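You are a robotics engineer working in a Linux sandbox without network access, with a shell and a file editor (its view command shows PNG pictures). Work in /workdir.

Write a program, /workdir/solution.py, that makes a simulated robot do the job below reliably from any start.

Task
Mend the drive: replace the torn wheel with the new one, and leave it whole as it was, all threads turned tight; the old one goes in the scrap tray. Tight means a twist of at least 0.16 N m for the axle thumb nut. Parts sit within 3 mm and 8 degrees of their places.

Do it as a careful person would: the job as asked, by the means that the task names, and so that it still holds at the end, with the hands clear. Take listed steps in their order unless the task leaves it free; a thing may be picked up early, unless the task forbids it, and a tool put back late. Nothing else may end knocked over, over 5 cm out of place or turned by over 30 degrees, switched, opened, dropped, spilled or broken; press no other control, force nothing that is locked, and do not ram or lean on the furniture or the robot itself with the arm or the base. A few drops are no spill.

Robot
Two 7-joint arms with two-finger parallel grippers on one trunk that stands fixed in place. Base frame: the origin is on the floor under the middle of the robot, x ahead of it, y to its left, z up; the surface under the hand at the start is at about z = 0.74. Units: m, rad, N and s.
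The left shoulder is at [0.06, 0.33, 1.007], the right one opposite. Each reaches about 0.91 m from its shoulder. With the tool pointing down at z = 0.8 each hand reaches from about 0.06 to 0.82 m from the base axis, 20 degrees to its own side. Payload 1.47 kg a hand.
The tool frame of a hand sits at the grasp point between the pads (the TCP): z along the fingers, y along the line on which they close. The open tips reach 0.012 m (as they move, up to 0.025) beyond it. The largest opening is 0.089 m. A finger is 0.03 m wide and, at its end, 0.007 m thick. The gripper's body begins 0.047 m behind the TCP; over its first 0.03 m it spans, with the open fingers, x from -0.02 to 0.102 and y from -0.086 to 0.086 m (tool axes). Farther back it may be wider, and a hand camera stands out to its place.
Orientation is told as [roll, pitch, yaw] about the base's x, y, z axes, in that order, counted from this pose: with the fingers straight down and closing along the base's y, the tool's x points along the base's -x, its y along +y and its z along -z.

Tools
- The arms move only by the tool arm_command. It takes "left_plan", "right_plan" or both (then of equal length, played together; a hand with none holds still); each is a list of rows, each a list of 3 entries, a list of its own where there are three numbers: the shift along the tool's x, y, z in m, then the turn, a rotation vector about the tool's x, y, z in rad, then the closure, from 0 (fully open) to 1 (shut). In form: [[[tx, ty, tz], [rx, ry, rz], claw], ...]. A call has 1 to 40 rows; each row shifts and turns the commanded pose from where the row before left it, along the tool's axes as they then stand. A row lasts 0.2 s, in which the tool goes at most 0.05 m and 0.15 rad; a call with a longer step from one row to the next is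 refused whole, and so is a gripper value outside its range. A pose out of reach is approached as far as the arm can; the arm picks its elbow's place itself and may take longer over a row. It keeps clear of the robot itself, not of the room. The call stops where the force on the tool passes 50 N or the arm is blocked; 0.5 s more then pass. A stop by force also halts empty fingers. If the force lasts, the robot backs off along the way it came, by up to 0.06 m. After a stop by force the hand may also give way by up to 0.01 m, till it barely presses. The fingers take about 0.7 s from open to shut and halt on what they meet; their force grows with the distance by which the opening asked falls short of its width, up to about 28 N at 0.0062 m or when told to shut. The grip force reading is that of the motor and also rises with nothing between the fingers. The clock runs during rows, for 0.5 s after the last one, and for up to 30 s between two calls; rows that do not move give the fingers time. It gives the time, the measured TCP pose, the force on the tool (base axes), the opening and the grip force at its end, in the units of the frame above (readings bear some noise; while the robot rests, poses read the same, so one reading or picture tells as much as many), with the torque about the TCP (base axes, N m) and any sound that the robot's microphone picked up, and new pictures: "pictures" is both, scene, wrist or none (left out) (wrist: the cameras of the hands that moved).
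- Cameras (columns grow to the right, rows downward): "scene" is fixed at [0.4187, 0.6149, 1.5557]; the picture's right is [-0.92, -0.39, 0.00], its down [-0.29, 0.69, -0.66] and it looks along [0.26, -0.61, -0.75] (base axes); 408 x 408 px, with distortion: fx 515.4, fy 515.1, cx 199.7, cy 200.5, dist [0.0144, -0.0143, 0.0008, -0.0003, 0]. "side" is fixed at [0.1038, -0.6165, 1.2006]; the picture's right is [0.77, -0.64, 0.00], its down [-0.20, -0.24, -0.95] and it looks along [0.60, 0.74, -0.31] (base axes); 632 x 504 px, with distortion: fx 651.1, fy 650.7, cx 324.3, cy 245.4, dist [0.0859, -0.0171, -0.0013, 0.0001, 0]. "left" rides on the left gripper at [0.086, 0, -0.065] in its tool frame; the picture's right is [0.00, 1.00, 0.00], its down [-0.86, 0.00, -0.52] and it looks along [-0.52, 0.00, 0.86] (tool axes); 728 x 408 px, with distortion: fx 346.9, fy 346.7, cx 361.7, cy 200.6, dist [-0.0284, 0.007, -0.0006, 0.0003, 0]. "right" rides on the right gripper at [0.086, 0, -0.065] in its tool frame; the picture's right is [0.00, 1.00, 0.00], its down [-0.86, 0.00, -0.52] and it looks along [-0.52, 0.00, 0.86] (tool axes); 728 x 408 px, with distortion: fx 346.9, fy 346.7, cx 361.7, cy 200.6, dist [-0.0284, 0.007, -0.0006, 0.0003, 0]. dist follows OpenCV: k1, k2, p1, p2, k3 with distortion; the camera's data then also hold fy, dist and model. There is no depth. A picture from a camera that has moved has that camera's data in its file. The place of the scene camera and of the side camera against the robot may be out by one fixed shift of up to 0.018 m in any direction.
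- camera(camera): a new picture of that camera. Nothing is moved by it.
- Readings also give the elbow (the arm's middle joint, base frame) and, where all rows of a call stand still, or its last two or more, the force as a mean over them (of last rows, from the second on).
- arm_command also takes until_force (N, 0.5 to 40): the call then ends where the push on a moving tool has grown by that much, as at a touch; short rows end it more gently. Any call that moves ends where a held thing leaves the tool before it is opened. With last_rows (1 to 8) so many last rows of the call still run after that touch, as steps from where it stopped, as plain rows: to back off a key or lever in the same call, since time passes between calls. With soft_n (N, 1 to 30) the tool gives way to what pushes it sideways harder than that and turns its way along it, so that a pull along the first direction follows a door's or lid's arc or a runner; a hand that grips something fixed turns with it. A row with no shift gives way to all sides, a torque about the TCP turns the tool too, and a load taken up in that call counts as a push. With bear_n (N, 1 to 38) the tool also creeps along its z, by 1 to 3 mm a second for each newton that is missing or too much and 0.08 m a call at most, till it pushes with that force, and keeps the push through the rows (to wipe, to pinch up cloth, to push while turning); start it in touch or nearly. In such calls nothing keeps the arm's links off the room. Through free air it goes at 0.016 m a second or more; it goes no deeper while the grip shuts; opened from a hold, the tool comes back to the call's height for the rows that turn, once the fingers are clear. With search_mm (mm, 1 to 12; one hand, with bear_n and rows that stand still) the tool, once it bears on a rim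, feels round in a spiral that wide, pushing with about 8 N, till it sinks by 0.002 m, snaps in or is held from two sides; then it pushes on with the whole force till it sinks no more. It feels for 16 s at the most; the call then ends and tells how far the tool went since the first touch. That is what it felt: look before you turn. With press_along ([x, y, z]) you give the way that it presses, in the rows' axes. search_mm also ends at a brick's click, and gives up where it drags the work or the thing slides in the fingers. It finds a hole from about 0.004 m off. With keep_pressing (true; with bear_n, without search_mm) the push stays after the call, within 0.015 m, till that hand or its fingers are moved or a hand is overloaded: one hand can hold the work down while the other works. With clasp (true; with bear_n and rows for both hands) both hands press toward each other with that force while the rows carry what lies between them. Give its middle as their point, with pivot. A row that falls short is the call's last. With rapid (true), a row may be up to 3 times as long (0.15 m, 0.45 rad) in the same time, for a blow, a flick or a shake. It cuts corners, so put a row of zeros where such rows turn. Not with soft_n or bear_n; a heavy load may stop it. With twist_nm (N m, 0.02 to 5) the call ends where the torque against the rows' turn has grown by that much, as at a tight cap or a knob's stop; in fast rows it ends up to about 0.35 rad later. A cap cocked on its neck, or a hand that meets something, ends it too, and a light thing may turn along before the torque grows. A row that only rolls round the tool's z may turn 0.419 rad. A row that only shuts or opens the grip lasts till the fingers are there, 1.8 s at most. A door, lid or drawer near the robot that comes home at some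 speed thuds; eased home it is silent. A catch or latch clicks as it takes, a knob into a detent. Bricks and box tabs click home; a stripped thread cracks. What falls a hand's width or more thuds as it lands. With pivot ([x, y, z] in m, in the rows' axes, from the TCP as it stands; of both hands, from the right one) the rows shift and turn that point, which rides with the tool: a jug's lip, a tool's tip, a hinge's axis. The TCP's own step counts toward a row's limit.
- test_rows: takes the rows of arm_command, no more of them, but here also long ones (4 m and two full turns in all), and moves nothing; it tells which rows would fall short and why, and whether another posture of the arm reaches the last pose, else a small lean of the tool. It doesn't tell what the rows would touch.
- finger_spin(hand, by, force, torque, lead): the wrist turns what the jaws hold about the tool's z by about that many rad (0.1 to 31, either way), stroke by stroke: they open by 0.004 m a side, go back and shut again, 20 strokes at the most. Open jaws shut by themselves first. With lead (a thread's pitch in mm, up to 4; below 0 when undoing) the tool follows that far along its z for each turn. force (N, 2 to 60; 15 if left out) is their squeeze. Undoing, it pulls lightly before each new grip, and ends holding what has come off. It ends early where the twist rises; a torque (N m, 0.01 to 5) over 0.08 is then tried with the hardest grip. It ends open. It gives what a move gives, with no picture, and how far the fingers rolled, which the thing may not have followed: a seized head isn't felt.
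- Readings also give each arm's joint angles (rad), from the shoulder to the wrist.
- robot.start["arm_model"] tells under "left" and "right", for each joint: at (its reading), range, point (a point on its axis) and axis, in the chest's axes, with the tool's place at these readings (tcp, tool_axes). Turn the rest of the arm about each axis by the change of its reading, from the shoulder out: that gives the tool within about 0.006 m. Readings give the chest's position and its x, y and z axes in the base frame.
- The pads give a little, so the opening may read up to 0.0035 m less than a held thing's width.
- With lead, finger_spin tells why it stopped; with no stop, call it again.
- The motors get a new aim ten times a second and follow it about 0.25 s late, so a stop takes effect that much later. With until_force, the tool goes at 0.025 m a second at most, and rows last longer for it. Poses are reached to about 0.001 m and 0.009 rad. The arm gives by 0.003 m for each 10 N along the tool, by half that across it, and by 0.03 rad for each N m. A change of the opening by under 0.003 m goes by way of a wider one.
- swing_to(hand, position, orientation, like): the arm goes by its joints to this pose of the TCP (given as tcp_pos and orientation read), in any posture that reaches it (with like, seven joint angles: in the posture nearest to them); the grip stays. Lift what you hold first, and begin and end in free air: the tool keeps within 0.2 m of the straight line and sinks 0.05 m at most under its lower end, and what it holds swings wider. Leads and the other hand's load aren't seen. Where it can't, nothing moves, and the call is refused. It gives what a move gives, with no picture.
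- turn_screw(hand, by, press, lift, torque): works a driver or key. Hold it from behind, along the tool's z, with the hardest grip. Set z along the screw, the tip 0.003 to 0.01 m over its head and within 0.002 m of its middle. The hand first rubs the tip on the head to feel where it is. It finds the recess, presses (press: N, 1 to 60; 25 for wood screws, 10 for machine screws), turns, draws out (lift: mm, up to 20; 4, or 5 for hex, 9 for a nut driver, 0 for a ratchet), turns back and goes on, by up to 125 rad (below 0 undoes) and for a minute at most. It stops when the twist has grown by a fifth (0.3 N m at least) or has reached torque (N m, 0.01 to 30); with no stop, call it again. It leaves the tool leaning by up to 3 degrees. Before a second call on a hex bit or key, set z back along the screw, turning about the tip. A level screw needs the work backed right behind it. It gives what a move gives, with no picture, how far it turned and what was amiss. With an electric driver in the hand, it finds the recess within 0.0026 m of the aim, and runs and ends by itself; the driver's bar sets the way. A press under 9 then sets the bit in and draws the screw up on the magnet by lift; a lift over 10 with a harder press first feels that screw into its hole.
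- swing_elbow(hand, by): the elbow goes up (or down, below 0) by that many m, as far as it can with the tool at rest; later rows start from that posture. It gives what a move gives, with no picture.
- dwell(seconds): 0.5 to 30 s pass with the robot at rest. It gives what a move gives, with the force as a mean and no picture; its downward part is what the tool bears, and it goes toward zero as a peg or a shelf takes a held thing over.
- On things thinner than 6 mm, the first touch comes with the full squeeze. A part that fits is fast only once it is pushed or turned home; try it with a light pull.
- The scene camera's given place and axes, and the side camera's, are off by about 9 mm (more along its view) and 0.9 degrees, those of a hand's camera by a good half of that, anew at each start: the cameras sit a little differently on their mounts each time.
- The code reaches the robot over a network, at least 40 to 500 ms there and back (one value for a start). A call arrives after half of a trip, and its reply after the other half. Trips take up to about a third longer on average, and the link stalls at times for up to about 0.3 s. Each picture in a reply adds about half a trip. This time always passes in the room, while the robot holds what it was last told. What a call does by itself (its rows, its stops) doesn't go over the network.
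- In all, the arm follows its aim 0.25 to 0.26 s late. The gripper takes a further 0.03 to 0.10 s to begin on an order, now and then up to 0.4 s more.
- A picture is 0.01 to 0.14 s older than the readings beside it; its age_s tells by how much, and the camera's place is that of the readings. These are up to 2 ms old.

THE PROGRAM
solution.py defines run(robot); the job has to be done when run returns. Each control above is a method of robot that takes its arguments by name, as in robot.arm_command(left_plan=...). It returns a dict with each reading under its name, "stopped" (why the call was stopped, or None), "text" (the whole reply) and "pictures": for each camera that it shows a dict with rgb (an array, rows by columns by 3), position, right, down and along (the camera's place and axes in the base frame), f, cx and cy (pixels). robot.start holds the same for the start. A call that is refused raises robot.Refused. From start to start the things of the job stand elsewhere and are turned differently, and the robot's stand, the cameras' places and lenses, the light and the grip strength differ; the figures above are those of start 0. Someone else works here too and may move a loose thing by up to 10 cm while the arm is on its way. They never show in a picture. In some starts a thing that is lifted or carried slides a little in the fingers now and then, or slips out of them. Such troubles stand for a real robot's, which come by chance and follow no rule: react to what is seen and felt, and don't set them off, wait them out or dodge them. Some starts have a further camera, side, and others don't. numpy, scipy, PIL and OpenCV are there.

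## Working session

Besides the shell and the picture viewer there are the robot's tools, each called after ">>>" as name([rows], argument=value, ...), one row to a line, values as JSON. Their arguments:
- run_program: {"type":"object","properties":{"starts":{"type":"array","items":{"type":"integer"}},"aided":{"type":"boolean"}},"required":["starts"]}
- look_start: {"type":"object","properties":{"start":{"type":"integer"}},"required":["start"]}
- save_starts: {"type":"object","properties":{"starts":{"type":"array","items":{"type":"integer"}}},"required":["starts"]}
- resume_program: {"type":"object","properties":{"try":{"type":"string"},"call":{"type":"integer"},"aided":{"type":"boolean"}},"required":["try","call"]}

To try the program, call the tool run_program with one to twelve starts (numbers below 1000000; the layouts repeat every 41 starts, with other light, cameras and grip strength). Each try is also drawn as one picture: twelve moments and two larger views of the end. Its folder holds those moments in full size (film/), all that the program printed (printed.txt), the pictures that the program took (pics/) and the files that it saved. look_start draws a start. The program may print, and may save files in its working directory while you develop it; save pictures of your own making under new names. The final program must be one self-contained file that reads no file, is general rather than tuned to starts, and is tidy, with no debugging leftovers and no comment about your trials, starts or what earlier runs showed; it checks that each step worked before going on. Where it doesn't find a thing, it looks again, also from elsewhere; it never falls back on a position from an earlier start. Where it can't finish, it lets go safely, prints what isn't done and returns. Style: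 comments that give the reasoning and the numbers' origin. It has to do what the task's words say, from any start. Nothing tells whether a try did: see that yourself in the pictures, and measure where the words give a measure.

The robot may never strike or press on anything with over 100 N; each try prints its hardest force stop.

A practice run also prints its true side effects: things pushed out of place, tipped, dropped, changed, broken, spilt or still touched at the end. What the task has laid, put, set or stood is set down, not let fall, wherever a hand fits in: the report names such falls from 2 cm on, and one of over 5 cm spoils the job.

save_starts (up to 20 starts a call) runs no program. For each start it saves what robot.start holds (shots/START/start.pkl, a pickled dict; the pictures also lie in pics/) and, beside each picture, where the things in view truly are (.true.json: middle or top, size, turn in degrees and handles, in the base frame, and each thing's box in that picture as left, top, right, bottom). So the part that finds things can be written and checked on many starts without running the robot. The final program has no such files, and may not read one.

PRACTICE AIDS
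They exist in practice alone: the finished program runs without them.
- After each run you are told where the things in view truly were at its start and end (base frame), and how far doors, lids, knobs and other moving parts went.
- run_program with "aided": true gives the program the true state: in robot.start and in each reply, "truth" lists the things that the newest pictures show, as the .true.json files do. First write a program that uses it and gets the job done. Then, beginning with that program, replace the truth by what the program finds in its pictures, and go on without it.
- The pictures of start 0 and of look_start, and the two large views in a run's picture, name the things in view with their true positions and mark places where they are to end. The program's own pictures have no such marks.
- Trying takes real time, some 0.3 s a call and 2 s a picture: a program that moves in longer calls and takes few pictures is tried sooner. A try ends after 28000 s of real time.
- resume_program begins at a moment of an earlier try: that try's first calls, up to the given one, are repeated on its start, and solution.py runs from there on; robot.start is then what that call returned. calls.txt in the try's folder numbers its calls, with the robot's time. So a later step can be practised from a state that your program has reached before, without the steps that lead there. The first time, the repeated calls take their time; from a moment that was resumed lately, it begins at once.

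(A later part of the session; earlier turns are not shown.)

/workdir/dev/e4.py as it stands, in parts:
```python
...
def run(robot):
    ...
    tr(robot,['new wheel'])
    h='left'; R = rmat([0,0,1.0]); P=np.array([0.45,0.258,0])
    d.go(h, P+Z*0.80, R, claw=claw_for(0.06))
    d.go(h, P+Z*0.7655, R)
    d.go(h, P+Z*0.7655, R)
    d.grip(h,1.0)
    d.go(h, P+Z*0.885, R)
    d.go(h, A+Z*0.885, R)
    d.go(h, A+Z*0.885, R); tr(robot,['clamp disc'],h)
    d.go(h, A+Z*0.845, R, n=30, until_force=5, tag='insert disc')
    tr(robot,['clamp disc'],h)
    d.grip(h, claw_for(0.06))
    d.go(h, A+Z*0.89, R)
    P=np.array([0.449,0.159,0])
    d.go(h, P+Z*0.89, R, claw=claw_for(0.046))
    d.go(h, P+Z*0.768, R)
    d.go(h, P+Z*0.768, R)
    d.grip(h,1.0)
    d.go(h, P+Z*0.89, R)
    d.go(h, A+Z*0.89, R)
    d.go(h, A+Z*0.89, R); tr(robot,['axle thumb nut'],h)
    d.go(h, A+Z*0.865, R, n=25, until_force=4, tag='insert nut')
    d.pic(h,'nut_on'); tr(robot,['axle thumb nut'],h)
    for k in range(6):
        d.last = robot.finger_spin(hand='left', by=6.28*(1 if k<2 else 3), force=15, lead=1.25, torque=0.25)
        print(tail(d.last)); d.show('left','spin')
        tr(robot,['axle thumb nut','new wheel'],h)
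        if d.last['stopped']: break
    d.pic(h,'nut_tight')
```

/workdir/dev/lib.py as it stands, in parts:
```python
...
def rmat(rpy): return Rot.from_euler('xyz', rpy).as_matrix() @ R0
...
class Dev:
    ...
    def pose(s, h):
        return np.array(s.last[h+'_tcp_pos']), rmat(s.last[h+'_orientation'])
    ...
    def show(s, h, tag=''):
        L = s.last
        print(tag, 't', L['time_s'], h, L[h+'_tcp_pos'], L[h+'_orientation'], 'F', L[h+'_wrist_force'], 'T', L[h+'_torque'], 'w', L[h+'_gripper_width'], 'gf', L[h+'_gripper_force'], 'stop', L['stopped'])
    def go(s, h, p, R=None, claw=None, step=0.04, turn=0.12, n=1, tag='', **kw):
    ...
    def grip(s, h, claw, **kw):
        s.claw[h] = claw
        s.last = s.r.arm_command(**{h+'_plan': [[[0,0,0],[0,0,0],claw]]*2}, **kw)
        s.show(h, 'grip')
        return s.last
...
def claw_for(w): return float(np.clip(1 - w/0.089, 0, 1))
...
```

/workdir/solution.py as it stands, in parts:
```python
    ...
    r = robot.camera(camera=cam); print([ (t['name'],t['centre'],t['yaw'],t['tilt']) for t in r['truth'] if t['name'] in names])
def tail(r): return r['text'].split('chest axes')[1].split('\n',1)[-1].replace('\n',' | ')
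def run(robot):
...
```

```bash
cd /workdir/runs/007_start0; grep -vE "^ t " printed.txt | sed 's/the force on the tool changed.*//' | cut -c1-400
```

```text
--- (0.002, 0) 0
insert t 379.3 right [0.5657, 0.0202, 0.8649] [-0.004, -0.003, -1.044] F [0.1, -0.1, -1.1] T [-0.03, 0.06, 0.05] w 0.0299 gf 28.2 stop stopped in row 21 (right hand): 
[('new wheel', [0.566, 0.021, 0.832], -90.0, 0)]
search t 389.7 right [0.565, 0.0188, 0.8429] [0.025, 0.007, -1.047] F [-1.1, -0.5, -0.1] T [-0.04, 0.06, -0.03] w 0.0299 gf 27.7 stop stopped in row 5 (right hand): it sank and bears again, or is held from two sides; the commanded pose is now the measured one
stopped in row 5 (right hand): it sank and bears again, or is held from two sides; the commanded pose is now the measured one
[('new wheel', [0.565, 0.02, 0.809], -90.0, 1)]
--- (0, 0.0035) 0
insert t 397.9 right [0.5642, 0.0248, 0.8876] [-0.002, 0.001, -1.038] F [-0.1, 0.2, -0.6] T [-0.01, 0.01, -0.01] w 0.0299 gf 27.6 stop stopped in row 10 (right hand): 
[('new wheel', [0.564, 0.025, 0.854], -90.0, 1)]
search t 404.6 right [0.5653, 0.0202, 0.8429] [0.003, -0.007, -1.046] F [-0.2, -1.0, -0.2] T [-0.01, -0.03, -0.01] w 0.0299 gf 27.9 stop stopped in row 5 (right hand): it sank and bears again, or is held from two sides; the commanded pose is now the measured one
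stopped in row 5 (right hand): it sank and bears again, or is held from two sides; the commanded pose is now the measured one
[('new wheel', [0.565, 0.02, 0.809], -90.0, 1)]
--- (-0.003, 0.002) 0
insert t 413.9 right [0.5625, 0.0225, 0.8679] [0.003, 0.0, -1.046] F [1.1, -0.9, 0.0] T [-0.01, 0.01, 0.02] w 0.0299 gf 27.9 stop stopped in row 20 (right hand): 
[('new wheel', [0.562, 0.023, 0.834], -90.0, 1)]
search t 422.4 right [0.5654, 0.0194, 0.8427] [0.009, 0.007, -1.044] F [-0.3, -0.4, 0.3] T [-0.01, -0.02, 0.01] w 0.0299 gf 27.9 stop stopped in row 5 (right hand): it sank and bears again, or is held from two sides; the commanded pose is now the measured one
stopped in row 5 (right hand): it sank and bears again, or is held from two sides; the commanded pose is now the measured one
[('new wheel', [0.565, 0.02, 0.809], -90.0, 1)]
--- (0, 0) 5
insert t 432.3 right [0.5655, 0.0198, 0.8648] [0.004, -0.004, -0.953] F [1.1, -1.8, 0.3] T [0.0, -0.04, -0.03] w 0.0299 gf 28.2 stop stopped in row 22 (right hand): 
[('new wheel', [0.565, 0.02, 0.831], -85.0, 0)]
search t 444.4 right [0.5652, 0.0194, 0.8427] [0.007, 0.017, -1.019] F [1.1, 0.3, 0.5] T [0.05, -0.03, -0.02] w 0.0299 gf 28.1 stop stopped in row 5 (right hand): it sank and bears again, or is held from two sides; the commanded pose is now the measured one
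stopped in row 5 (right hand): it sank and bears again, or is held from two sides; the commanded pose is now the measured one
[('new wheel', [0.565, 0.02, 0.809], -89.0, 0)]
--- (0, 0) 8
insert t 454.3 right [0.5651, 0.0204, 0.8647] [0.003, 0.004, -0.902] F [0.2, -0.7, 0.2] T [0.0, -0.01, 0.01] w 0.0299 gf 27.5 stop stopped in row 21 (right hand): 
[('new wheel', [0.565, 0.021, 0.831], -82.0, 1)]
search t 461.6 right [0.5619, 0.0191, 0.8646] [0.058, -0.014, -0.928] F [-0.5, 0.7, -1.0] T [-0.01, -0.04, -0.06] w 0.0299 gf 27.9 stop stopped in row 5 (right hand): it sank and bears again, or is held from two sides; the commanded pose is now the measured one
stopped in row 5 (right hand): it sank and bears again, or is held from two sides; the commanded pose is now the measured one
[('new wheel', [0.564, 0.02, 0.831], -83.0, 4)]
--- (0.001, 0) -12
insert t 471.2 right [0.5651, 0.0204, 0.8653] [-0.003, 0.0, -1.248] F [-0.8, -0.5, 0.1] T [-0.01, 0.02, -0.02] w 0.0299 gf 27.8 stop stopped in row 20 (right hand): 
[('new wheel', [0.565, 0.021, 0.832], -102.0, 1)]
search t 479.0 right [0.5622, 0.0178, 0.8652] [0.056, 0.019, -1.236] F [-0.5, 0.6, 0.7] T [0.03, 0.03, -0.04] w 0.0299 gf 27.9 stop stopped in row 5 (right hand): it sank and bears again, or is held from two sides; the commanded pose is now the measured one
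stopped in row 5 (right hand): it sank and bears again, or is held from two sides; the commanded pose is now the measured one
[('new wheel', [0.564, 0.02, 0.832], -101.0, 3)]
--- (0.006, 0) 0
insert t 485.9 right [0.5709, 0.02, 0.8877] [-0.002, 0.002, -1.04] F [-1.4, 0.6, -0.7] T [0.03, 0.07, -0.02] w 0.0299 gf 28.0 stop stopped in row 8 (right hand): 
[('new wheel', [0.571, 0.02, 0.854], -90.0, 1)]
search t 493.5 right [0.5691, 0.0196, 0.8677] [0.002, 0.002, -1.028] F [0.0, 0.7, 0.8] T [0.03, 0.04, 0.01] w 0.0299 gf 28.2 stop stopped in row 5 (right hand): it sank and bears again, or is held from two sides; the commanded pose is now the measured one
stopped in row 5 (right hand): it sank and bears again, or is held from two sides; the commanded pose is now the measured one
[('new wheel', [0.569, 0.02, 0.834], -89.0, 1)]
```

```bash
cd /workdir; cat > dev/e6.py <<'EOF'
def tr(robot, names, cam='scene'):
    r = robot.camera(camera=cam); print([ (t['name'],t['centre'],t['yaw'],t['tilt']) for t in r['truth'] if t['name'] in names])
def tail(r): return r['text'].split('chest axes')[1].split('\n',1)[-1].replace('\n',' | ')
def run(robot):
    d = Dev(robot); h='left'
    A = np.array([0.565,0.02,0]); Z=np.array([0,0,1.0])
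    R = rmat([0,0,1.0])
    for off in [(0.0015,0),(0,0.0025),(-0.003,0.002),(0,0)]:
        print('--- disc',off)
        B=A+np.array([*off,0])
        d.go(h, B+Z*0.88, R)
        d.go(h, B+Z*0.845, R, n=18, until_force=4, tag='insert')
        tr(robot,['clamp disc'],h)
        if d.pose(h)[0][2]>0.853:
            d.last = robot.arm_command(left_plan=[[[0,0,0],[0,0,0],1.0]]*5, bear_n=8, search_mm=5); d.show(h,'search')
            tr(robot,['clamp disc'],h)
        p,_=d.pose(h)
        if off!=(0,0): d.go(h, [p[0],p[1],0.88], n=10, until_force=15)
    d.grip(h, claw_for(0.06))
    d.go(h, A+Z*0.89, R)
    P=np.array([0.449,0.159,0])
    d.go(h, P+Z*0.89, R, claw=claw_for(0.046))
    d.go(h, P+Z*0.768, R)
    d.go(h, P+Z*0.768, R)
    d.grip(h,1.0)
    d.go(h, P+Z*0.89, R)
    for off in [(0.001,0),(0,0.0015),(-0.002,0.001),(0.003,0.0),(0,0)]:
        print('--- nut',off)
        B=A+np.array([*off,0])
        d.go(h, B+Z*0.886, R)
        d.go(h, B+Z*0.865, R, n=15, until_force=4, tag='insert')
        tr(robot,['axle thumb nut'],h)
        if d.pose(h)[0][2]>0.875:
            d.last = robot.arm_command(left_plan=[[[0,0,0],[0,0,0],1.0]]*5, bear_n=8, search_mm=4); d.show(h,'search')
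            tr(robot,['axle thumb nut'],h)
        p,_=d.pose(h)
        if off!=(0,0): d.go(h, [p[0],p[1],0.886], n=10, until_force=10, tag='lift')
    for k in range(6):
        d.last = robot.finger_spin(hand='left', by=6.28*4, force=15, lead=1.25, torque=0.22)
        print(tail(d.last)); d.show('left','spin')
        tr(robot,['axle thumb nut','new wheel'],h)
        if d.last['stopped']: break
    d.go(h, A+Z*0.89); 
    j=d.last['left_joint angles'][6]
    n=int(abs(j-1.5)/0.3)+1
    d.last = robot.arm_command(left_plan=[[[0,0,0],[0,0,(j-1.5)/n],d.claw[h]*0+claw_for(0.046)]]*n); print(d.last['left_joint angles'])
    d.claw[h]=claw_for(0.046)
    R=rmat([0,0,d.last['left_orientation'][2]])
    d.go(h, A+Z*0.866,R); d.go(h, A+Z*0.866,R)
    d.grip(h,1.0)
    for k in range(30):
        d.last = robot.arm_command(left_plan=[[[0,0,0],[0,0,0.03 if k<12 else 0.08],1.0]]); 
        T=np.mean([robot.dwell(seconds=0.5)['left_torque'][2] for i in range(3)])
        r=robot.camera(camera='left')
        print(k, d.last['left_orientation'][2], round(T,3), [(t['yaw'],t['centre'][2]) for t in r['truth'] if 'nut' in t['name']], tail(d.last))
EOF
cat dev/lib.py dev/e6.py > solution.py
```

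```text
(no output)
```

>>> resume_program(try="006_start0", call=132, aided=true)

```text
start 0: the program ran to its end; ended at 884 s after 216 calls; force stops 0; side effects: wd nut is still touched; picture: runs/008_start0/film.png
truly, at the start (base frame, m): new wheel middle [0.754, -0.174, 0.757], turned -62.0 degrees; clamp disc middle [0.565, 0.02, 0.832], turned -90.0 degrees; axle thumb nut middle [0.565, 0.02, 0.846], turned -90.0 degrees; torn wheel middle [0.565, 0.02, 0.809], turned -90.0 degrees; scrap top [0.612, 0.193, 0.744], turned -88.0 degrees; scrap tray middle [0.612, 0.193, 0.752], turned -88.0 degrees
truly, at the end (base frame, m): new wheel middle [0.565, 0.02, 0.809], turned -87.0 degrees; clamp disc middle [0.565, 0.02, 0.832], turned -85.0 degrees; axle thumb nut middle [0.565, 0.02, 0.846], turned -86.0 degrees; torn wheel middle [0.613, 0.194, 0.761], turned -93.0 degrees; scrap top [0.612, 0.193, 0.744], turned -88.0 degrees; scrap tray middle [0.612, 0.193, 0.752], turned -88.0 degrees; leaflet middle [0.873, 0.185, 0.873], turned -94.0 degrees
 [0.0, 1.0, -0.0001], [-0.0001, 0.0001, 1.0]]
4 -2.417 0.307 [(-86.0, 0.846)] : [[1.0, 0.0, 0.0001], [0.0, 1.0, -0.0001], [-0.0001, 0.0001, 1.0]]
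5 -2.449 0.287 [(-86.0, 0.846)] : [[1.0, 0.0, 0.0001], [0.0, 1.0, -0.0001], [-0.0001, 0.0001, 1.0]]
6 -2.478 0.26 [(-86.0, 0.846)] : [[1.0, 0.0, 0.0001], [0.0, 1.0, -0.0001], [-0.0001, 0.0001, 1.0]]
7 -2.515 0.243 [(-86.0, 0.846)] : [[1.0, 0.0, 0.0001], [0.0, 1.0, -0.0001], [-0.0001, 0.0001, 1.0]]
8 -2.546 0.203 [(-86.0, 0.846)] : [[1.0, 0.0, 0.0001], [0.0, 1.0, -0.0001], [-0.0001, 0.0001, 1.0]]
9 -2.576 0.177 [(-85.0, 0.846)] : [[1.0, 0.0, 0.0001], [0.0, 1.0, -0.0001], [-0.0001, 0.0001, 1.0]]
10 -2.601 0.147 [(-85.0, 0.846)] : [[1.0, 0.0, 0.0001], [0.0, 1.0, -0.0001], [-0.0001, 0.0001, 1.0]]
11 -2.636 0.157 [(-85.0, 0.846)] : [[1.0, 0.0, 0.0], [0.0, 1.0, -0.0001], [0.0, 0.0001, 1.0]]
12 -2.718 0.02 [(-85.0, 0.846)] : [[1.0, 0.0, 0.0001], [0.0, 1.0, -0.0001], [-0.0001, 0.0001, 1.0]]
13 -2.789 0.233 [(-86.0, 0.846)] : [[1.0, 0.0, 0.0001], [0.0, 1.0, -0.0001], [-0.0001, 0.0001, 1.0]]
14 -2.864 0.397 [(-86.0, 0.846)] : [[1.0, 0.0, 0.0], [0.0, 1.0, -0.0001], [0.0, 0.0001, 1.0]]
15 -2.948 0.313 [(-86.0, 0.846)] : [[1.0, 0.0, 0.0], [0.0, 1.0, -0.0001], [0.0, 0.0001, 1.0]]
16 -3.032 0.227 [(-86.0, 0.846)] : [[1.0, 0.0, 0.0], [0.0, 1.0, -0.0001], [0.0, 0.0001, 1.0]]
17 -3.117 0.143 [(-86.0, 0.846)] : [[1.0, 0.0, 0.0], [0.0, 1.0, -0.0001], [0.0, 0.0001, 1.0]]
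18 3.087 0.103 [(-85.0, 0.846)] : [[1.0, 0.0, 0.0], [0.0, 1.0, -0.0001], [0.0, 0.0001, 1.0]]
19 3.004 0.0 [(-85.0, 0.846)] : [[1.0, 0.0, 0.0], [0.0, 1.0, -0.0001], [0.0, 0.0001, 1.0]]
20 2.939 0.393 [(-86.0, 0.846)] : [[1.0, 0.0, 0.0], [0.0, 1.0, -0.0001], [0.0, 0.0001, 1.0]]
21 2.857 0.267 [(-86.0, 0.846)] : [[1.0, 0.0, 0.0], [0.0, 1.0, 0.0], [0.0, 0.0, 1.0]]
22 2.773 0.287 [(-86.0, 0.846)] : [[1.0, 0.0, 0.0], [0.0, 1.0, -0.0001], [0.0, 0.0001, 1.0]]
23 2.688 0.167 [(-86.0, 0.846)] : [[1.0, 0.0, 0.0], [0.0, 1.0, 0.0], [0.0, 0.0, 1.0]]
24 2.604 0.113 [(-85.0, 0.846)] : [[1.0, 0.0, 0.0], [0.0, 1.0, 0.0], [0.0, 0.0, 1.0]]
25 2.525 -0.01 [(-85.0, 0.846)] : [[1.0, 0.0, 0.0], [0.0, 1.0, 0.0001], [0.0, -0.0001, 1.0]]
26 2.45 0.243 [(-86.0, 0.846)] : [[1.0, 0.0, 0.0], [0.0, 1.0, 0.0001], [0.0, -0.0001, 1.0]]
27 2.379 0.427 [(-86.0, 0.846)] : [[1.0, 0.0, 0.0], [0.0, 1.0, 0.0001], [0.0, -0.0001, 1.0]]
28 2.292 0.34 [(-86.0, 0.846)] : [[1.0, 0.0, 0.0001], [0.0, 1.0, 0.0], [-0.0001, 0.0, 1.0]]
29 2.213 0.23 [(-86.0, 0.846)] : [[1.0, 0.0, 0.0], [0.0, 1.0, 0.0], [0.0, 0.0, 1.0]]
```

```bash
cd /workdir/runs/008_start0; grep -vE "^ t " printed.txt | sed 's/the force on the tool changed.*//; s/; the commanded.*//; s/T \[.*gf//' | cut -c1-250 | head -62
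```

```text
--- disc (0.0015, 0)
insert t 416.7 left [0.5663, 0.0195, 0.875] [-0.004, 0.005, 1.007] F [-0.2, -0.3, -0.6]  27.7 stop stopped in row 5 (left hand): 
[('clamp disc', [0.567, 0.02, 0.856], -89.0, 0)]
search t 421.2 left [0.565, 0.0201, 0.8514] [-0.002, 0.0, 1.007] F [-0.7, 0.3, -0.6]  27.8 stop stopped in row 5 (left hand): it sank and bears again, or is held from two sides
[('clamp disc', [0.565, 0.02, 0.832], -89.0, 0)]
--- disc (0, 0.0025)
insert t 429.0 left [0.5646, 0.0203, 0.8599] [0.0, -0.004, 0.998] F [1.6, -2.2, -0.9]  27.8 stop stopped in row 13 (left hand): 
[('clamp disc', [0.565, 0.021, 0.84], -90.0, 0)]
search t 447.7 left [0.5651, 0.0204, 0.8503] [0.009, 0.007, 1.007] F [-0.6, -0.1, 8.2]  28.0 stop None
[('clamp disc', [0.565, 0.021, 0.832], -89.0, 0)]
--- disc (-0.003, 0.002)
insert t 454.0 left [0.5633, 0.0213, 0.8733] [-0.003, 0.003, 0.997] F [2.5, -3.3, -0.6]  27.3 stop stopped in row 6 (left hand): 
[('clamp disc', [0.564, 0.021, 0.855], -89.0, 1)]
search t 458.4 left [0.5648, 0.0202, 0.8501] [0.009, 0.002, 0.995] F [-0.4, -0.6, 0.5]  27.6 stop stopped in row 5 (left hand): it sank and bears again, or is held from two sides
[('clamp disc', [0.565, 0.021, 0.832], -89.0, 0)]
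--- disc (0, 0)
insert t 467.1 left [0.5647, 0.0199, 0.8502] [-0.002, 0.0, 1.004] F [-0.1, -0.3, 0.6]  27.4 stop stopped in row 18 (left hand): 
[('clamp disc', [0.565, 0.02, 0.832], -85.0, 0)]
grip t 468.9 left [0.5644, 0.0209, 0.8505] [-0.003, 0.0, 1.004] F [-0.4, -0.1, 0.6]  0.0 stop None
grip t 478.5 left [0.4483, 0.1603, 0.7689] [-0.002, 0.0, 1.003] F [-0.3, -0.7, -0.1]  28.2 stop None
--- nut (0.001, 0)
insert t 484.5 left [0.5672, 0.0179, 0.8809] [0.003, 0.0, 0.996] F [0.1, 0.0, -0.2]  27.9 stop stopped in row 8 (left hand): 
[('axle thumb nut', [0.567, 0.017, 0.86], -90.0, 0)]
search t 490.6 left [0.5659, 0.0211, 0.8744] [0.0, 0.014, 0.997] F [0.7, -0.5, 0.8]  28.2 stop stopped in row 5 (left hand): it sank and bears again, or is held from two sides
[('axle thumb nut', [0.565, 0.02, 0.854], -89.0, 0)]
lift t 493.8 left [0.566, 0.0218, 0.8863] [0.0, 0.014, 0.997] F [0.3, 0.6, 0.2]  28.3 stop None
--- nut (0, 0.0015)
insert t 497.7 left [0.5658, 0.021, 0.8748] [0.002, 0.002, 0.997] F [0.2, 0.1, 0.1]  27.9 stop stopped in row 10 (left hand): 
[('axle thumb nut', [0.565, 0.02, 0.854], -89.0, 0)]
lift t 501.1 left [0.5647, 0.0206, 0.8858] [0.003, 0.002, 0.997] F [-0.5, 0.2, -0.6]  28.2 stop None
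--- nut (-0.002, 0.001)
insert t 504.5 left [0.5646, 0.0214, 0.8775] [-0.005, -0.007, 1.005] F [3.5, -2.4, -2.7]  27.2 stop stopped in row 8 (left hand): 
[('axle thumb nut', [0.564, 0.021, 0.857], -88.0, 1)]
search t 522.6 left [0.5656, 0.0205, 0.8712] [0.009, -0.005, 0.957] F [-2.9, 3.1, 9.7]  27.7 stop None
[('axle thumb nut', [0.565, 0.02, 0.854], -87.0, 0)]
lift t 525.9 left [0.5645, 0.0193, 0.8801] [0.009, -0.005, 0.957] F [0.4, -0.2, 0.3]  27.9 stop None
--- nut (0.003, 0.0)
insert t 529.7 left [0.5687, 0.0203, 0.8773] [-0.002, -0.005, 0.993] F [1.0, -0.6, 0.6]  27.6 stop stopped in row 10 (left hand): 
[('axle thumb nut', [0.569, 0.02, 0.86], -85.0, 0)]
search t 534.7 left [0.5654, 0.0209, 0.8707] [-0.004, 0.0, 0.991] F [1.4, -0.7, 1.5]  27.8 stop stopped in row 5 (left hand): it sank and bears again, or is held from two sides
[('axle thumb nut', [0.565, 0.02, 0.854], -84.0, 0)]
lift t 538.0 left [0.5652, 0.0208, 0.8853] [-0.005, 0.0, 0.991] F [0.9, 0.5, -0.9]  27.8 stop None
--- nut (0, 0)
insert t 542.0 left [0.566, 0.0199, 0.8758] [-0.003, -0.002, 1.002] F [-1.1, 0.0, -0.4]  27.8 stop stopped in row 10 (left hand): 
[('axle thumb nut', [0.565, 0.019, 0.859], -83.0, 0)]
search t 549.8 left [0.5655, 0.0205, 0.8705] [0.007, 0.003, 0.981] F [0.4, 1.1, -0.2]  27.8 stop stopped in row 5 (left hand): it sank and bears again, or is held from two sides
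[('axle thumb nut', [0.565, 0.02, 0.854], -83.0, 0)]
fingers rolled: 17.279 | strokes: 7
spin t 614.1 left [0.565, 0.02, 0.8673] [-0.005, 0.012, -0.59] F [0.1, -0.3, -0.7]  0.0 stop None
[('new wheel', [0.565, 0.02, 0.809], -87.0, 0), ('axle thumb nut', [0.565, 0.02, 0.85], 10.0, 0)]
fingers rolled: 15.708 | strokes: 6
spin t 677.2 left [0.565, 0.0203, 0.8645] [0.0, 0.007, -0.59] F [0.7, -0.9, -0.3]  0.1 stop None
[('new wheel', [0.565, 0.02, 0.809], -87.0, 0), ('axle thumb nut', [0.565, 0.02, 0.847], -169.0, 0)]
fingers rolled: 4.52 | strokes: 4 | stopped: the twist at the wrist rose to the torque asked for
spin t 712.4 left [0.565, 0.0209, 0.8636] [0.009, -0.004, 2.004] F [0.5, -0.7, 0.1]  0.0 stop the twist at the wrist rose to the torque asked for
[('new wheel', [0.565, 0.02, 0.809], -87.0, 0), ('axle thumb nut', [0.565, 0.02, 0.846], -81.0, 0)]
[0.585, 0.485, -0.042, 1.613, 0.024, 1.054, 1.396]
grip t 720.3 left [0.5652, 0.0203, 0.8666] [-0.004, 0.0, -2.279] F [-1.6, 1.1, 0.3]  28.3 stop None
0 -2.302 0.287 [(-82.0, 0.846)] : [[1.0, 0.0, 0.0001], [0.0, 1.0, -0.0001], [-0.0001, 0.0001, 1.0]]
1 -2.332 0.297 [(-84.0, 0.846)] : [[1.0, 0.0, 0.0001], [0.0, 1.0, -0.0001], [-0.0001, 0.0001, 1.0]]
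2 -2.364 0.297 [(-86.0, 0.846)] : [[1.0, 0.0, 0.0], [0.0, 1.0, -0.0001], [0.0, 0.0001, 1.0]]
3 -2.386 0.377 [(-86.0, 0.846)] : [[1.0, 0.0, 0.0001], [0.0, 1.0, -0.0001], [-0.0001, 0.0001, 1.0]]
```

```bash
cd /workdir
cat > dev/p1_motion.py <<'EOF'
UP = np.array([0.0, 0.0, 1.0])
TOOL_DOWN = np.diag([-1.0, 1.0, -1.0])   # the tool's axes at orientation [0, 0, 0]

# The arm, from robot.start["arm_model"]: upper arm 0.298 m and forearm 0.351 m, of which 9 mm
# stay unused so that the elbow is never quite straight; the last axis stands 0.076 m out from
# the wrist, and the TCP lies 0.247 m along it.
WRIST_REACH, WRIST_OFFSET, WRIST_TO_TCP = 0.640, 0.076, 0.247
# The last joint ends where the camera points back at the shoulder. "Twist" is the hand's turn
# from there; 0.35 rad at both ends allows for the joint's dead zone and the elbow's swing.
TWIST_MIN, TWIST_MAX = 0.35, 2 * np.pi - 0.35
OPENING_MAX = 0.089


class Trouble(Exception):
    """A step did not work and cannot be mended where it was noticed."""


class Slipped(Trouble):
    """The held part is no longer between the fingers."""


def vec(xy, z):
    return np.array([xy[0], xy[1], z], float)


def wrap(angle, period=2 * np.pi):
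    return (angle + period / 2) % period - period / 2


def turn(rotvec):
    return Rotation.from_rotvec(rotvec).as_matrix()


def lean_of(axis):
    """The shortest rotation vector that takes the vertical to this axis."""
    side = np.cross(UP, axis)
    return side * np.arctan2(np.linalg.norm(side), axis[2]) / max(np.linalg.norm(side), 1e-9)


def tip_length(opening):
    """How far the fingertips reach beyond the TCP; they swing on arcs (felt on the table)."""
    return np.interp(opening, [0.0, 0.03, 0.046, 0.055, 0.07, 0.089],
                     [0.025, 0.025, 0.0236, 0.0221, 0.0189, 0.0126])


class Pose:
    """A place, a turn about the vertical and a lean (a level rotation vector) after that turn."""

    def __init__(self, p, yaw=0.0, lean=(0.0, 0.0, 0.0)):
        self.p, self.yaw, self.lean = np.array(p, float), float(yaw), np.array(lean, float)
        self.R = turn(self.lean) @ turn(UP * self.yaw)

    @staticmethod
    def of(p, R):
        lean = lean_of(R[:, 2])
        flat = turn(-lean) @ R
        return Pose(p, np.arctan2(flat[1, 0], flat[0, 0]), lean)

    def __matmul__(self, other):
        return Pose.of(self.p + self.R @ other.p, self.R @ other.R)

    def inverse(self):
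        return Pose.of(-self.R.T @ self.p, self.R.T)

    def place(self, points):
        return points @ self.R.T + self.p

    def moved(self, shift):
        return Pose(self.p + shift, self.yaw, self.lean)

    def at_height(self, z):
        return Pose(vec(self.p, z), self.yaw, self.lean)

    @property
    def tilt(self):
        return float(np.linalg.norm(self.lean))


class Hand:
    """One arm. Its poses have z up along the tool's back, so that Pose(p) points straight down."""

    def __init__(self, robot, side):
        self.robot, self.side = robot, side
        self.sign = 1.0 if side == "left" else -1.0
        start = robot.start
        self.shoulder = (np.array(start["chest position"]) + np.array(start["chest axes"]).T
                         @ np.array(start["arm_model"][side]["point"][0]))
        self.reply = start
        self.closure = 0.0 if self.opening > 0.085 else 1.0
        self.mount = np.zeros(6)   # the camera's shift and turn on its mount, in its own axes

    def read(self, name):
        return self.reply[f"{self.side}_{name}"]

    @property
    def opening(self):
        return self.read("gripper_width")

    @property
    def pose(self):
        return Pose.of(self.read("tcp_pos"),
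                       Rotation.from_euler("xyz", self.read("orientation")).as_matrix())

    def bearing(self, p):
        return np.arctan2(p[1] - self.shoulder[1], p[0] - self.shoulder[0])

    def twist_of(self, pose):
        return (self.sign * (pose.yaw - self.bearing(pose.p))) % (2 * np.pi)

    def posed(self, p, twist, outward=0.0):
        """The pose at p with this twist, the fingers leaning about their closing line."""
        yaw = self.bearing(p) + self.sign * twist
        return Pose(p, yaw, outward * np.array([np.sin(yaw), -np.cos(yaw), 0.0]))

    def spare_reach(self, pose):
        axis = pose.R[:, 2]
        flange = pose.p + WRIST_TO_TCP * axis - self.shoulder
        along = flange @ axis
        across = np.linalg.norm(flange - along * axis)
        return WRIST_REACH - np.hypot(along, across - WRIST_OFFSET)

    def reaches(self, pose):
        return self.spare_reach(pose) >= 0 and TWIST_MIN <= self.twist_of(pose) <= TWIST_MAX

    def command(self, rows, **options):
        """Plays rows in calls of 40; returns why they were stopped, or None."""
        for first in range(0, len(rows), 40):
            self.reply = self.robot.arm_command(**{f"{self.side}_plan": rows[first:first + 40]},
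                                                **options)
            if self.reply["stopped"]:
                break
        return self.reply["stopped"]

    def rows_through(self, goals, step):
        """Rows from the measured pose through the goals, never across the last joint's end."""
        last = self.pose
        # Near that end only the joint's reading tells on which side of it the hand is.
        joint = self.read("joint angles")[6] + np.pi
        twist = joint + wrap(self.twist_of(last) - joint)
        rows = []
        for goal in goals:
            origin, goal_twist = last, self.twist_of(goal)
            if not TWIST_MIN / 2 < goal_twist < 2 * np.pi - TWIST_MIN / 2:
                goal_twist = twist + wrap(goal_twist - twist)
            swing = (abs(goal_twist - twist) + np.linalg.norm(goal.lean - origin.lean)
                     + 1.5 * abs(wrap(self.bearing(goal.p) - self.bearing(origin.p))))
            count = int(np.ceil(max(np.linalg.norm(goal.p - origin.p) / step, swing / 0.14, 1)))
            for s in np.arange(1, count + 1) / count:
                p = origin.p + s * (goal.p - origin.p)
                nxt = Pose(p, self.bearing(p) + self.sign * (twist + s * (goal_twist - twist)),
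                           origin.lean + s * (goal.lean - origin.lean))
                axes = last.R @ TOOL_DOWN
                rotvec = Rotation.from_matrix(axes.T @ nxt.R @ TOOL_DOWN).as_rotvec()
                rows.append([(axes.T @ (nxt.p - last.p)).tolist(), rotvec.tolist(), self.closure])
                last = nxt
            twist = goal_twist
        return rows

    def move(self, *goals, step=0.035, **options):
        return self.command(self.rows_through(goals, step), **options)

    def still_rows(self, count):
        return [[[0.0, 0.0, 0.0], [0.0, 0.0, 0.0], self.closure]] * count

    def set_opening(self, opening):
        """Sets the opening that the next rows ask for."""
        self.closure = float(np.clip(1 - opening / OPENING_MAX, 0, 1))

    def work_fingers(self, opening):
        self.set_opening(opening)
        self.command(self.still_rows(2))
EOF
cat > dev/head.py <<'EOF'
import cv2
import numpy as np
from scipy.optimize import least_squares
from scipy.spatial.transform import Rotation

EOF
cat > dev/rec.py <<'EOF'

import pickle as _pickle
class Recorder:
    """dev only: logs calls, saves pictures with readings and truth"""
    def __init__(s, robot):
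        s._r = robot; s.start = robot.start; s.Refused = robot.Refused; s.n = 0; s.log = open('calls_log.txt','w'); s.tag=''
        s._save(robot.start, 'start')
    def _save(s, r, name):
        if r.get('pictures'):
            d = dict(r); d['tag']=s.tag; d['pictures'] = {c: dict(p, rgb=cv2.imencode('.png', p['rgb'])[1]) for c,p in r['pictures'].items()}
            _pickle.dump(d, open('v%03d.pkl' % s.n, 'wb'))
    def __getattr__(s, name):
        f = getattr(s._r, name)
        def call(**kw):
            s.n += 1
            r = f(**kw)
            s._save(r, name)
            side = kw.get('hand') or ('left' if 'left_plan' in kw or kw.get('camera')=='left' else 'right')
            opts = {k:(len(v) if k.endswith('plan') else v) for k,v in kw.items()}
            extra = {k:v for k,v in r.items() if k not in ('text','pictures','truth','stopped','time_s') and not k.startswith(('left','right','chest'))}
            print(s.n, r.get('time_s'), s.tag, name, opts, r.get(side+'_tcp_pos'), r.get(side+'_orientation'), 'F', r.get(side+'_wrist_force'), 'Tz', (r.get(side+'_torque') or [0,0,0])[2], 'w', r.get(side+'_gripper_width'), 'j7', (r.get(side+'_joint angles') or [0])[-1], extra or '', '|', r.get('stopped') or '', file=s.log, flush=True)
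            if name=='camera' and r.get('truth'):
                print('      truth', [(t['name'][:9],t['centre'],t['yaw'],t['tilt']) for t in r['truth'] if 'centre' in t and t['name']!='leaflet'], file=s.log, flush=True)
            return r
        return call
EOF
cat > dev/e7.py <<'EOF'
def run(robot):
    robot = Recorder(robot)
    T = {t['name']: t for t in robot.start['truth']}
    A = np.array(T['axle thumb nut']['centre']); W = np.array(T['new wheel']['centre']); S=np.array(T['scrap']['top'])
    hands = [Hand(robot,'left'), Hand(robot,'right')]
    hands.sort(key=lambda h: np.linalg.norm((A-h.shoulder)[:2]))
    home = lambda h: h.posed(np.array([0.36, h.sign*0.36, 1.04]), 0.5)
    def pic(h, tag):
        robot.tag=tag; h.reply = robot.camera(camera=h.side); robot.tag=''
    def view(h, target, offset, twist):
        for tw in (twist, 0.4+twist/6, 0.4):
            for out in np.arange(0,0.55,0.05):
                P = h.posed(target, tw, out)
                P = P.moved(-P.R @ np.array(offset))
                if h.spare_reach(P)>0 and h.twist_of(P)>0.25: return P
    for h in hands[::-1]:
        h.move(home(h)); pic(h,'home')
    for h in hands:
        for off,tw in [((0,0,-0.085),0.6),((0.03,0.055,-0.10),1.3),((-0.03,-0.05,-0.07),2.2),((0,0,-0.05),3.3),((0.01,0,-0.15),1.7)]:
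            P = view(h, A, off, tw)
            if P is None: print('no view'); continue
            h.move(P); print(h.side, np.round(h.pose.p-P.p,4), round(P.tilt,2), round(h.twist_of(P),2), h.read('joint angles')[6]+np.pi); pic(h,'cal')
        tgt = W+[0,0,0.017] if h.side=='right' else S
        P = view(h, tgt, (0,0,-0.075 if h.side=='right' else -0.16), 0.6)
        if P is not None:
            h.move(P.at_height(0.93), P); print(h.side, np.round(h.pose.p-P.p,4), round(P.tilt,2)); pic(h,'wheel' if h.side=='right' else 'tray')
            h.move(P.at_height(0.93))
        h.move(home(h))
EOF
cat dev/head.py dev/p1_motion.py dev/rec.py dev/e7.py > solution.py
```

```text
(no output)
```

>>> run_program(starts=[0,1,6,9,11,14,17,20], aided=true)

```text
start 0: the program crashed; ended at 6 s after 4 calls; force stops 0; side effects: none; picture: runs/009_start0/film.png
truly, at the start (base frame, m): new wheel middle [0.754, -0.174, 0.757], turned -62.0 degrees; clamp disc middle [0.565, 0.02, 0.832], turned -90.0 degrees; axle thumb nut middle [0.565, 0.02, 0.846], turned -90.0 degrees; torn wheel middle [0.565, 0.02, 0.809], turned -90.0 degrees; scrap top [0.612, 0.193, 0.744], turned -88.0 degrees; scrap tray middle [0.612, 0.193, 0.752], turned -88.0 degrees
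truly, at the end (base frame, m): new wheel middle [0.754, -0.174, 0.757], turned -62.0 degrees; clamp disc middle [0.565, 0.02, 0.832], turned -90.0 degrees; axle thumb nut middle [0.565, 0.02, 0.846], turned -90.0 degrees; torn wheel middle [0.565, 0.02, 0.809], turned -90.0 degrees; scrap top [0.612, 0.193, 0.744], turned -88.0 degrees; scrap tray middle [0.612, 0.193, 0.752], turned -88.0 degrees
Traceback (most recent call last):
  File "solution.py", line 223, in run
    h.move(P); print(h.side, np.round(h.pose.p-P.p,4), round(P.tilt,2), round(h.twist_of(P),2), h.read('joint angles')[6]+np.pi); pic(h,'cal')
    ~~~~~~^^^
  File "solution.py", line 165, in move
    return self.command(self.rows_through(goals, step), **options)
                        ~~~~~~~~~~~~~~~~~^^^^^^^^^^^^^
  File "solution.py", line 141, in rows_through
    last = self.pose
           ^^^^^^^^^
  File "solution.py", line 106, in pose
    return Pose.of(self.read("tcp_pos"),
                   ~~~~~~~~~^^^^^^^^^^^
  File "solution.py", line 98, in read
    return self.reply[f"{self.side}_{name}"]
           ~~~~~~~~~~^^^^^^^^^^^^^^^^^^^^^^^
KeyError: 'left_tcp_pos'

start 1: the program crashed; ended at 5 s after 4 calls; force stops 0; side effects: none; picture: runs/009_start1/film.png
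truly, at the start (base frame, m): new wheel middle [0.667, -0.329, 0.757], turned -134.0 degrees; clamp disc middle [0.565, -0.13, 0.832], turned -90.0 degrees; axle thumb nut middle [0.565, -0.13, 0.846], turned -90.0 degrees; torn wheel middle [0.565, -0.13, 0.809], turned -90.0 degrees; scrap top [0.606, 0.138, 0.744], turned -105.0 degrees; scrap tray middle [0.606, 0.138, 0.752], turned -105.0 degrees
truly, at the end (base frame, m): new wheel middle [0.667, -0.329, 0.757], turned -134.0 degrees; clamp disc middle [0.565, -0.13, 0.832], turned -90.0 degrees; axle thumb nut middle [0.565, -0.13, 0.846], turned -90.0 degrees; torn wheel middle [0.565, -0.13, 0.809], turned -90.0 degrees; scrap top [0.606, 0.138, 0.744], turned -105.0 degrees; scrap tray middle [0.606, 0.138, 0.752], turned -105.0 degrees
Traceback (most recent call last):
  File "solution.py", line 223, in run
    h.move(P); print(h.side, np.round(h.pose.p-P.p,4), round(P.tilt,2), round(h.twist_of(P),2), h.read('joint angles')[6]+np.pi); pic(h,'cal')
    ~~~~~~^^^
  File "solution.py", line 165, in move
    return self.command(self.rows_through(goals, step), **options)
                        ~~~~~~~~~~~~~~~~~^^^^^^^^^^^^^
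  File "solution.py", line 141, in rows_through
    last = self.pose
           ^^^^^^^^^
  File "solution.py", line 106, in pose
    return Pose.of(self.read("tcp_pos"),
                   ~~~~~~~~~^^^^^^^^^^^
  File "solution.py", line 98, in read
    return self.reply[f"{self.side}_{name}"]
           ~~~~~~~~~~^^^^^^^^^^^^^^^^^^^^^^^
KeyError: 'right_tcp_pos'

start 6: the program crashed; ended at 5 s after 4 calls; force stops 0; side effects: none; picture: runs/009_start6/film.png
truly, at the start (base frame, m): new wheel middle [0.505, -0.394, 0.757], turned 2.0 degrees; clamp disc middle [0.565, -0.13, 0.832], turned -90.0 degrees; axle thumb nut middle [0.565, -0.13, 0.846], turned -90.0 degrees; torn wheel middle [0.565, -0.13, 0.809], turned -90.0 degrees; scrap top [0.518, 0.101, 0.744], turned -106.0 degrees; scrap tray middle [0.518, 0.101, 0.752], turned -106.0 degrees
truly, at the end (base frame, m): new wheel middle [0.505, -0.394, 0.757], turned 2.0 degrees; clamp disc middle [0.565, -0.13, 0.832], turned -90.0 degrees; axle thumb nut middle [0.565, -0.13, 0.846], turned -90.0 degrees; torn wheel middle [0.565, -0.13, 0.809], turned -90.0 degrees; scrap top [0.518, 0.101, 0.744], turned -106.0 degrees; scrap tray middle [0.518, 0.101, 0.752], turned -106.0 degrees
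Traceback (most recent call last):
  File "solution.py", line 223, in run
    h.move(P); print(h.side, np.round(h.pose.p-P.p,4), round(P.tilt,2), round(h.twist_of(P),2), h.read('joint angles')[6]+np.pi); pic(h,'cal')
    ~~~~~~^^^
  File "solution.py", line 165, in move
    return self.command(self.rows_through(goals, step), **options)
                        ~~~~~~~~~~~~~~~~~^^^^^^^^^^^^^
  File "solution.py", line 141, in rows_through
    last = self.pose
           ^^^^^^^^^
  File "solution.py", line 106, in pose
    return Pose.of(self.read("tcp_pos"),
                   ~~~~~~~~~^^^^^^^^^^^
  File "solution.py", line 98, in read
    return self.reply[f"{self.side}_{name}"]
           ~~~~~~~~~~^^^^^^^^^^^^^^^^^^^^^^^
KeyError: 'right_tcp_pos'

start 9: the program crashed; ended at 6 s after 4 calls; force stops 0; side effects: none; picture: runs/009_start9/film.png
truly, at the start (base frame, m): new wheel middle [0.737, 0.014, 0.757], turned 175.0 degrees; clamp disc middle [0.615, 0.02, 0.832], turned -90.0 degrees; axle thumb nut middle [0.615, 0.02, 0.846], turned -90.0 degrees; torn wheel middle [0.615, 0.02, 0.809], turned -90.0 degrees; scrap top [0.671, 0.281, 0.744], turned -57.0 degrees; scrap tray middle [0.671, 0.281, 0.752], turned -57.0 degrees
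truly, at the end (base frame, m): new wheel middle [0.737, 0.014, 0.757], turned 175.0 degrees; clamp disc middle [0.615, 0.02, 0.832], turned -90.0 degrees; axle thumb nut middle [0.615, 0.02, 0.846], turned -90.0 degrees; torn wheel middle [0.615, 0.02, 0.809], turned -90.0 degrees; scrap top [0.671, 0.281, 0.744], turned -57.0 degrees; scrap tray middle [0.671, 0.281, 0.752], turned -57.0 degrees
Traceback (most recent call last):
  File "solution.py", line 223, in run
    h.move(P); print(h.side, np.round(h.pose.p-P.p,4), round(P.tilt,2), round(h.twist_of(P),2), h.read('joint angles')[6]+np.pi); pic(h,'cal')
    ~~~~~~^^^
  File "solution.py", line 165, in move
    return self.command(self.rows_through(goals, step), **options)
                        ~~~~~~~~~~~~~~~~~^^^^^^^^^^^^^
  File "solution.py", line 141, in rows_through
    last = self.pose
           ^^^^^^^^^
  File "solution.py", line 106, in pose
    return Pose.of(self.read("tcp_pos"),
                   ~~~~~~~~~^^^^^^^^^^^
  File "solution.py", line 98, in read
    return self.reply[f"{self.side}_{name}"]
           ~~~~~~~~~~^^^^^^^^^^^^^^^^^^^^^^^
KeyError: 'left_tcp_pos'

start 11: the program crashed; ended at 14 s after 5 calls; force stops 0; side effects: none; picture: runs/009_start11/film.png
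truly, at the start (base frame, m): new wheel middle [0.748, -0.392, 0.757], turned -85.0 degrees; clamp disc middle [0.715, -0.13, 0.832], turned -90.0 degrees; axle thumb nut middle [0.715, -0.13, 0.846], turned -90.0 degrees; torn wheel middle [0.715, -0.13, 0.809], turned -90.0 degrees; scrap top [0.707, 0.13, 0.744], turned -61.0 degrees
truly, at the end (base frame, m): new wheel middle [0.748, -0.392, 0.757], turned -85.0 degrees; clamp disc middle [0.715, -0.13, 0.832], turned -90.0 degrees; axle thumb nut middle [0.715, -0.13, 0.846], turned -90.0 degrees; torn wheel middle [0.715, -0.13, 0.809], turned -90.0 degrees; scrap top [0.707, 0.13, 0.744], turned -61.0 degrees
Traceback (most recent call last):
  File "solution.py", line 223, in run
    h.move(P); print(h.side, np.round(h.pose.p-P.p,4), round(P.tilt,2), round(h.twist_of(P),2), h.read('joint angles')[6]+np.pi); pic(h,'cal')
    ~~~~~~^^^
  File "solution.py", line 165, in move
    return self.command(self.rows_through(goals, step), **options)
                        ~~~~~~~~~~~~~~~~~^^^^^^^^^^^^^
  File "solution.py", line 141, in rows_through
    last = self.pose
           ^^^^^^^^^
  File "solution.py", line 106, in pose
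    return Pose.of(self.read("tcp_pos"),
                   ~~~~~~~~~^^^^^^^^^^^
  File "solution.py", line 98, in read
    return self.reply[f"{self.side}_{name}"]
           ~~~~~~~~~~^^^^^^^^^^^^^^^^^^^^^^^
KeyError: 'right_tcp_pos'

start 14: the program crashed; ended at 6 s after 4 calls; force stops 0; side effects: none; picture: runs/009_start14/film.png
truly, at the start (base frame, m): new wheel middle [0.693, -0.084, 0.757], turned -87.0 degrees; clamp disc middle [0.665, 0.07, 0.832], turned -90.0 degrees; axle thumb nut middle [0.665, 0.07, 0.846], turned -90.0 degrees; torn wheel middle [0.665, 0.07, 0.809], turned -90.0 degrees; scrap top [0.601, 0.245, 0.744], turned -55.0 degrees; scrap tray middle [0.601, 0.245, 0.752], turned -55.0 degrees
truly, at the end (base frame, m): new wheel middle [0.693, -0.084, 0.757], turned -87.0 degrees; clamp disc middle [0.665, 0.07, 0.832], turned -90.0 degrees; axle thumb nut middle [0.665, 0.07, 0.846], turned -90.0 degrees; torn wheel middle [0.665, 0.07, 0.809], turned -90.0 degrees; scrap top [0.601, 0.245, 0.744], turned -55.0 degrees; scrap tray middle [0.601, 0.245, 0.752], turned -55.0 degrees
Traceback (most recent call last):
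  File "solution.py", line 223, in run
    h.move(P); print(h.side, np.round(h.pose.p-P.p,4), round(P.tilt,2), round(h.twist_of(P),2), h.read('joint angles')[6]+np.pi); pic(h,'cal')
    ~~~~~~^^^
  File "solution.py", line 165, in move
    return self.command(self.rows_through(goals, step), **options)
                        ~~~~~~~~~~~~~~~~~^^^^^^^^^^^^^
  File "solution.py", line 141, in rows_through
    last = self.pose
           ^^^^^^^^^
  File "solution.py", line 106, in pose
    return Pose.of(self.read("tcp_pos"),
                   ~~~~~~~~~^^^^^^^^^^^
  File "solution.py", line 98, in read
    return self.reply[f"{self.side}_{name}"]
           ~~~~~~~~~~^^^^^^^^^^^^^^^^^^^^^^^
KeyError: 'left_tcp_pos'

start 17: the program crashed; ended at 5 s after 4 calls; force stops 0; side effects: none; picture: runs/009_start17/film.png
truly, at the start (base frame, m): new wheel middle [0.575, -0.167, 0.757], turned -64.0 degrees; clamp disc middle [0.565, 0.02, 0.832], turned -90.0 degrees; axle thumb nut middle [0.565, 0.02, 0.846], turned -90.0 degrees; torn wheel middle [0.565, 0.02, 0.809], turned -90.0 degrees; scrap top [0.544, 0.223, 0.744], turned -107.0 degrees; scrap tray middle [0.544, 0.223, 0.752], turned -107.0 degrees
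truly, at the end (base frame, m): new wheel middle [0.575, -0.167, 0.757], turned -64.0 degrees; clamp disc middle [0.565, 0.02, 0.832], turned -90.0 degrees; axle thumb nut middle [0.565, 0.02, 0.846], turned -90.0 degrees; torn wheel middle [0.565, 0.02, 0.809], turned -90.0 degrees; scrap top [0.544, 0.223, 0.744], turned -107.0 degrees; scrap tray middle [0.544, 0.223, 0.752], turned -107.0 degrees
Traceback (most recent call last):
  File "solution.py", line 223, in run
    h.move(P); print(h.side, np.round(h.pose.p-P.p,4), round(P.tilt,2), round(h.twist_of(P),2), h.read('joint angles')[6]+np.pi); pic(h,'cal')
    ~~~~~~^^^
  File "solution.py", line 165, in move
    return self.command(self.rows_through(goals, step), **options)
                        ~~~~~~~~~~~~~~~~~^^^^^^^^^^^^^
  File "solution.py", line 141, in rows_through
    last = self.pose
           ^^^^^^^^^
  File "solution.py", line 106, in pose
    return Pose.of(self.read("tcp_pos"),
                   ~~~~~~~~~^^^^^^^^^^^
  File "solution.py", line 98, in read
    return self.reply[f"{self.side}_{name}"]
           ~~~~~~~~~~^^^^^^^^^^^^^^^^^^^^^^^
KeyError: 'left_tcp_pos'

start 20: the program crashed; ended at 5 s after 4 calls; force stops 0; side effects: none; picture: runs/009_start20/film.png
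truly, at the start (base frame, m): new wheel middle [0.627, -0.196, 0.757], turned -69.0 degrees; clamp disc middle [0.565, -0.03, 0.832], turned -90.0 degrees; axle thumb nut middle [0.565, -0.03, 0.846], turned -90.0 degrees; torn wheel middle [0.565, -0.03, 0.809], turned -90.0 degrees; scrap top [0.524, 0.256, 0.744], turned -129.0 degrees; scrap tray middle [0.524, 0.256, 0.752], turned -129.0 degrees
truly, at the end (base frame, m): new wheel middle [0.627, -0.196, 0.757], turned -69.0 degrees; clamp disc middle [0.565, -0.03, 0.832], turned -90.0 degrees; axle thumb nut middle [0.565, -0.03, 0.846], turned -90.0 degrees; torn wheel middle [0.565, -0.03, 0.809], turned -90.0 degrees; scrap top [0.524, 0.256, 0.744], turned -129.0 degrees; scrap tray middle [0.524, 0.256, 0.752], turned -129.0 degrees
Traceback (most recent call last):
  File "solution.py", line 223, in run
    h.move(P); print(h.side, np.round(h.pose.p-P.p,4), round(P.tilt,2), round(h.twist_of(P),2), h.read('joint angles')[6]+np.pi); pic(h,'cal')
    ~~~~~~^^^
  File "solution.py", line 165, in move
    return self.command(self.rows_through(goals, step), **options)
                        ~~~~~~~~~~~~~~~~~^^^^^^^^^^^^^
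  File "solution.py", line 141, in rows_through
    last = self.pose
           ^^^^^^^^^
  File "solution.py", line 106, in pose
    return Pose.of(self.read("tcp_pos"),
                   ~~~~~~~~~^^^^^^^^^^^
  File "solution.py", line 98, in read
    return self.reply[f"{self.side}_{name}"]
           ~~~~~~~~~~^^^^^^^^^^^^^^^^^^^^^^^
KeyError: 'right_tcp_pos'
```

```bash
ls /workdir/runs
```

```text
003_start0
004_start0
005_start0
006_start0
007_start0
008_start0
009_start0
009_start1
009_start11
009_start14
009_start17
009_start20
009_start6
009_start9
```

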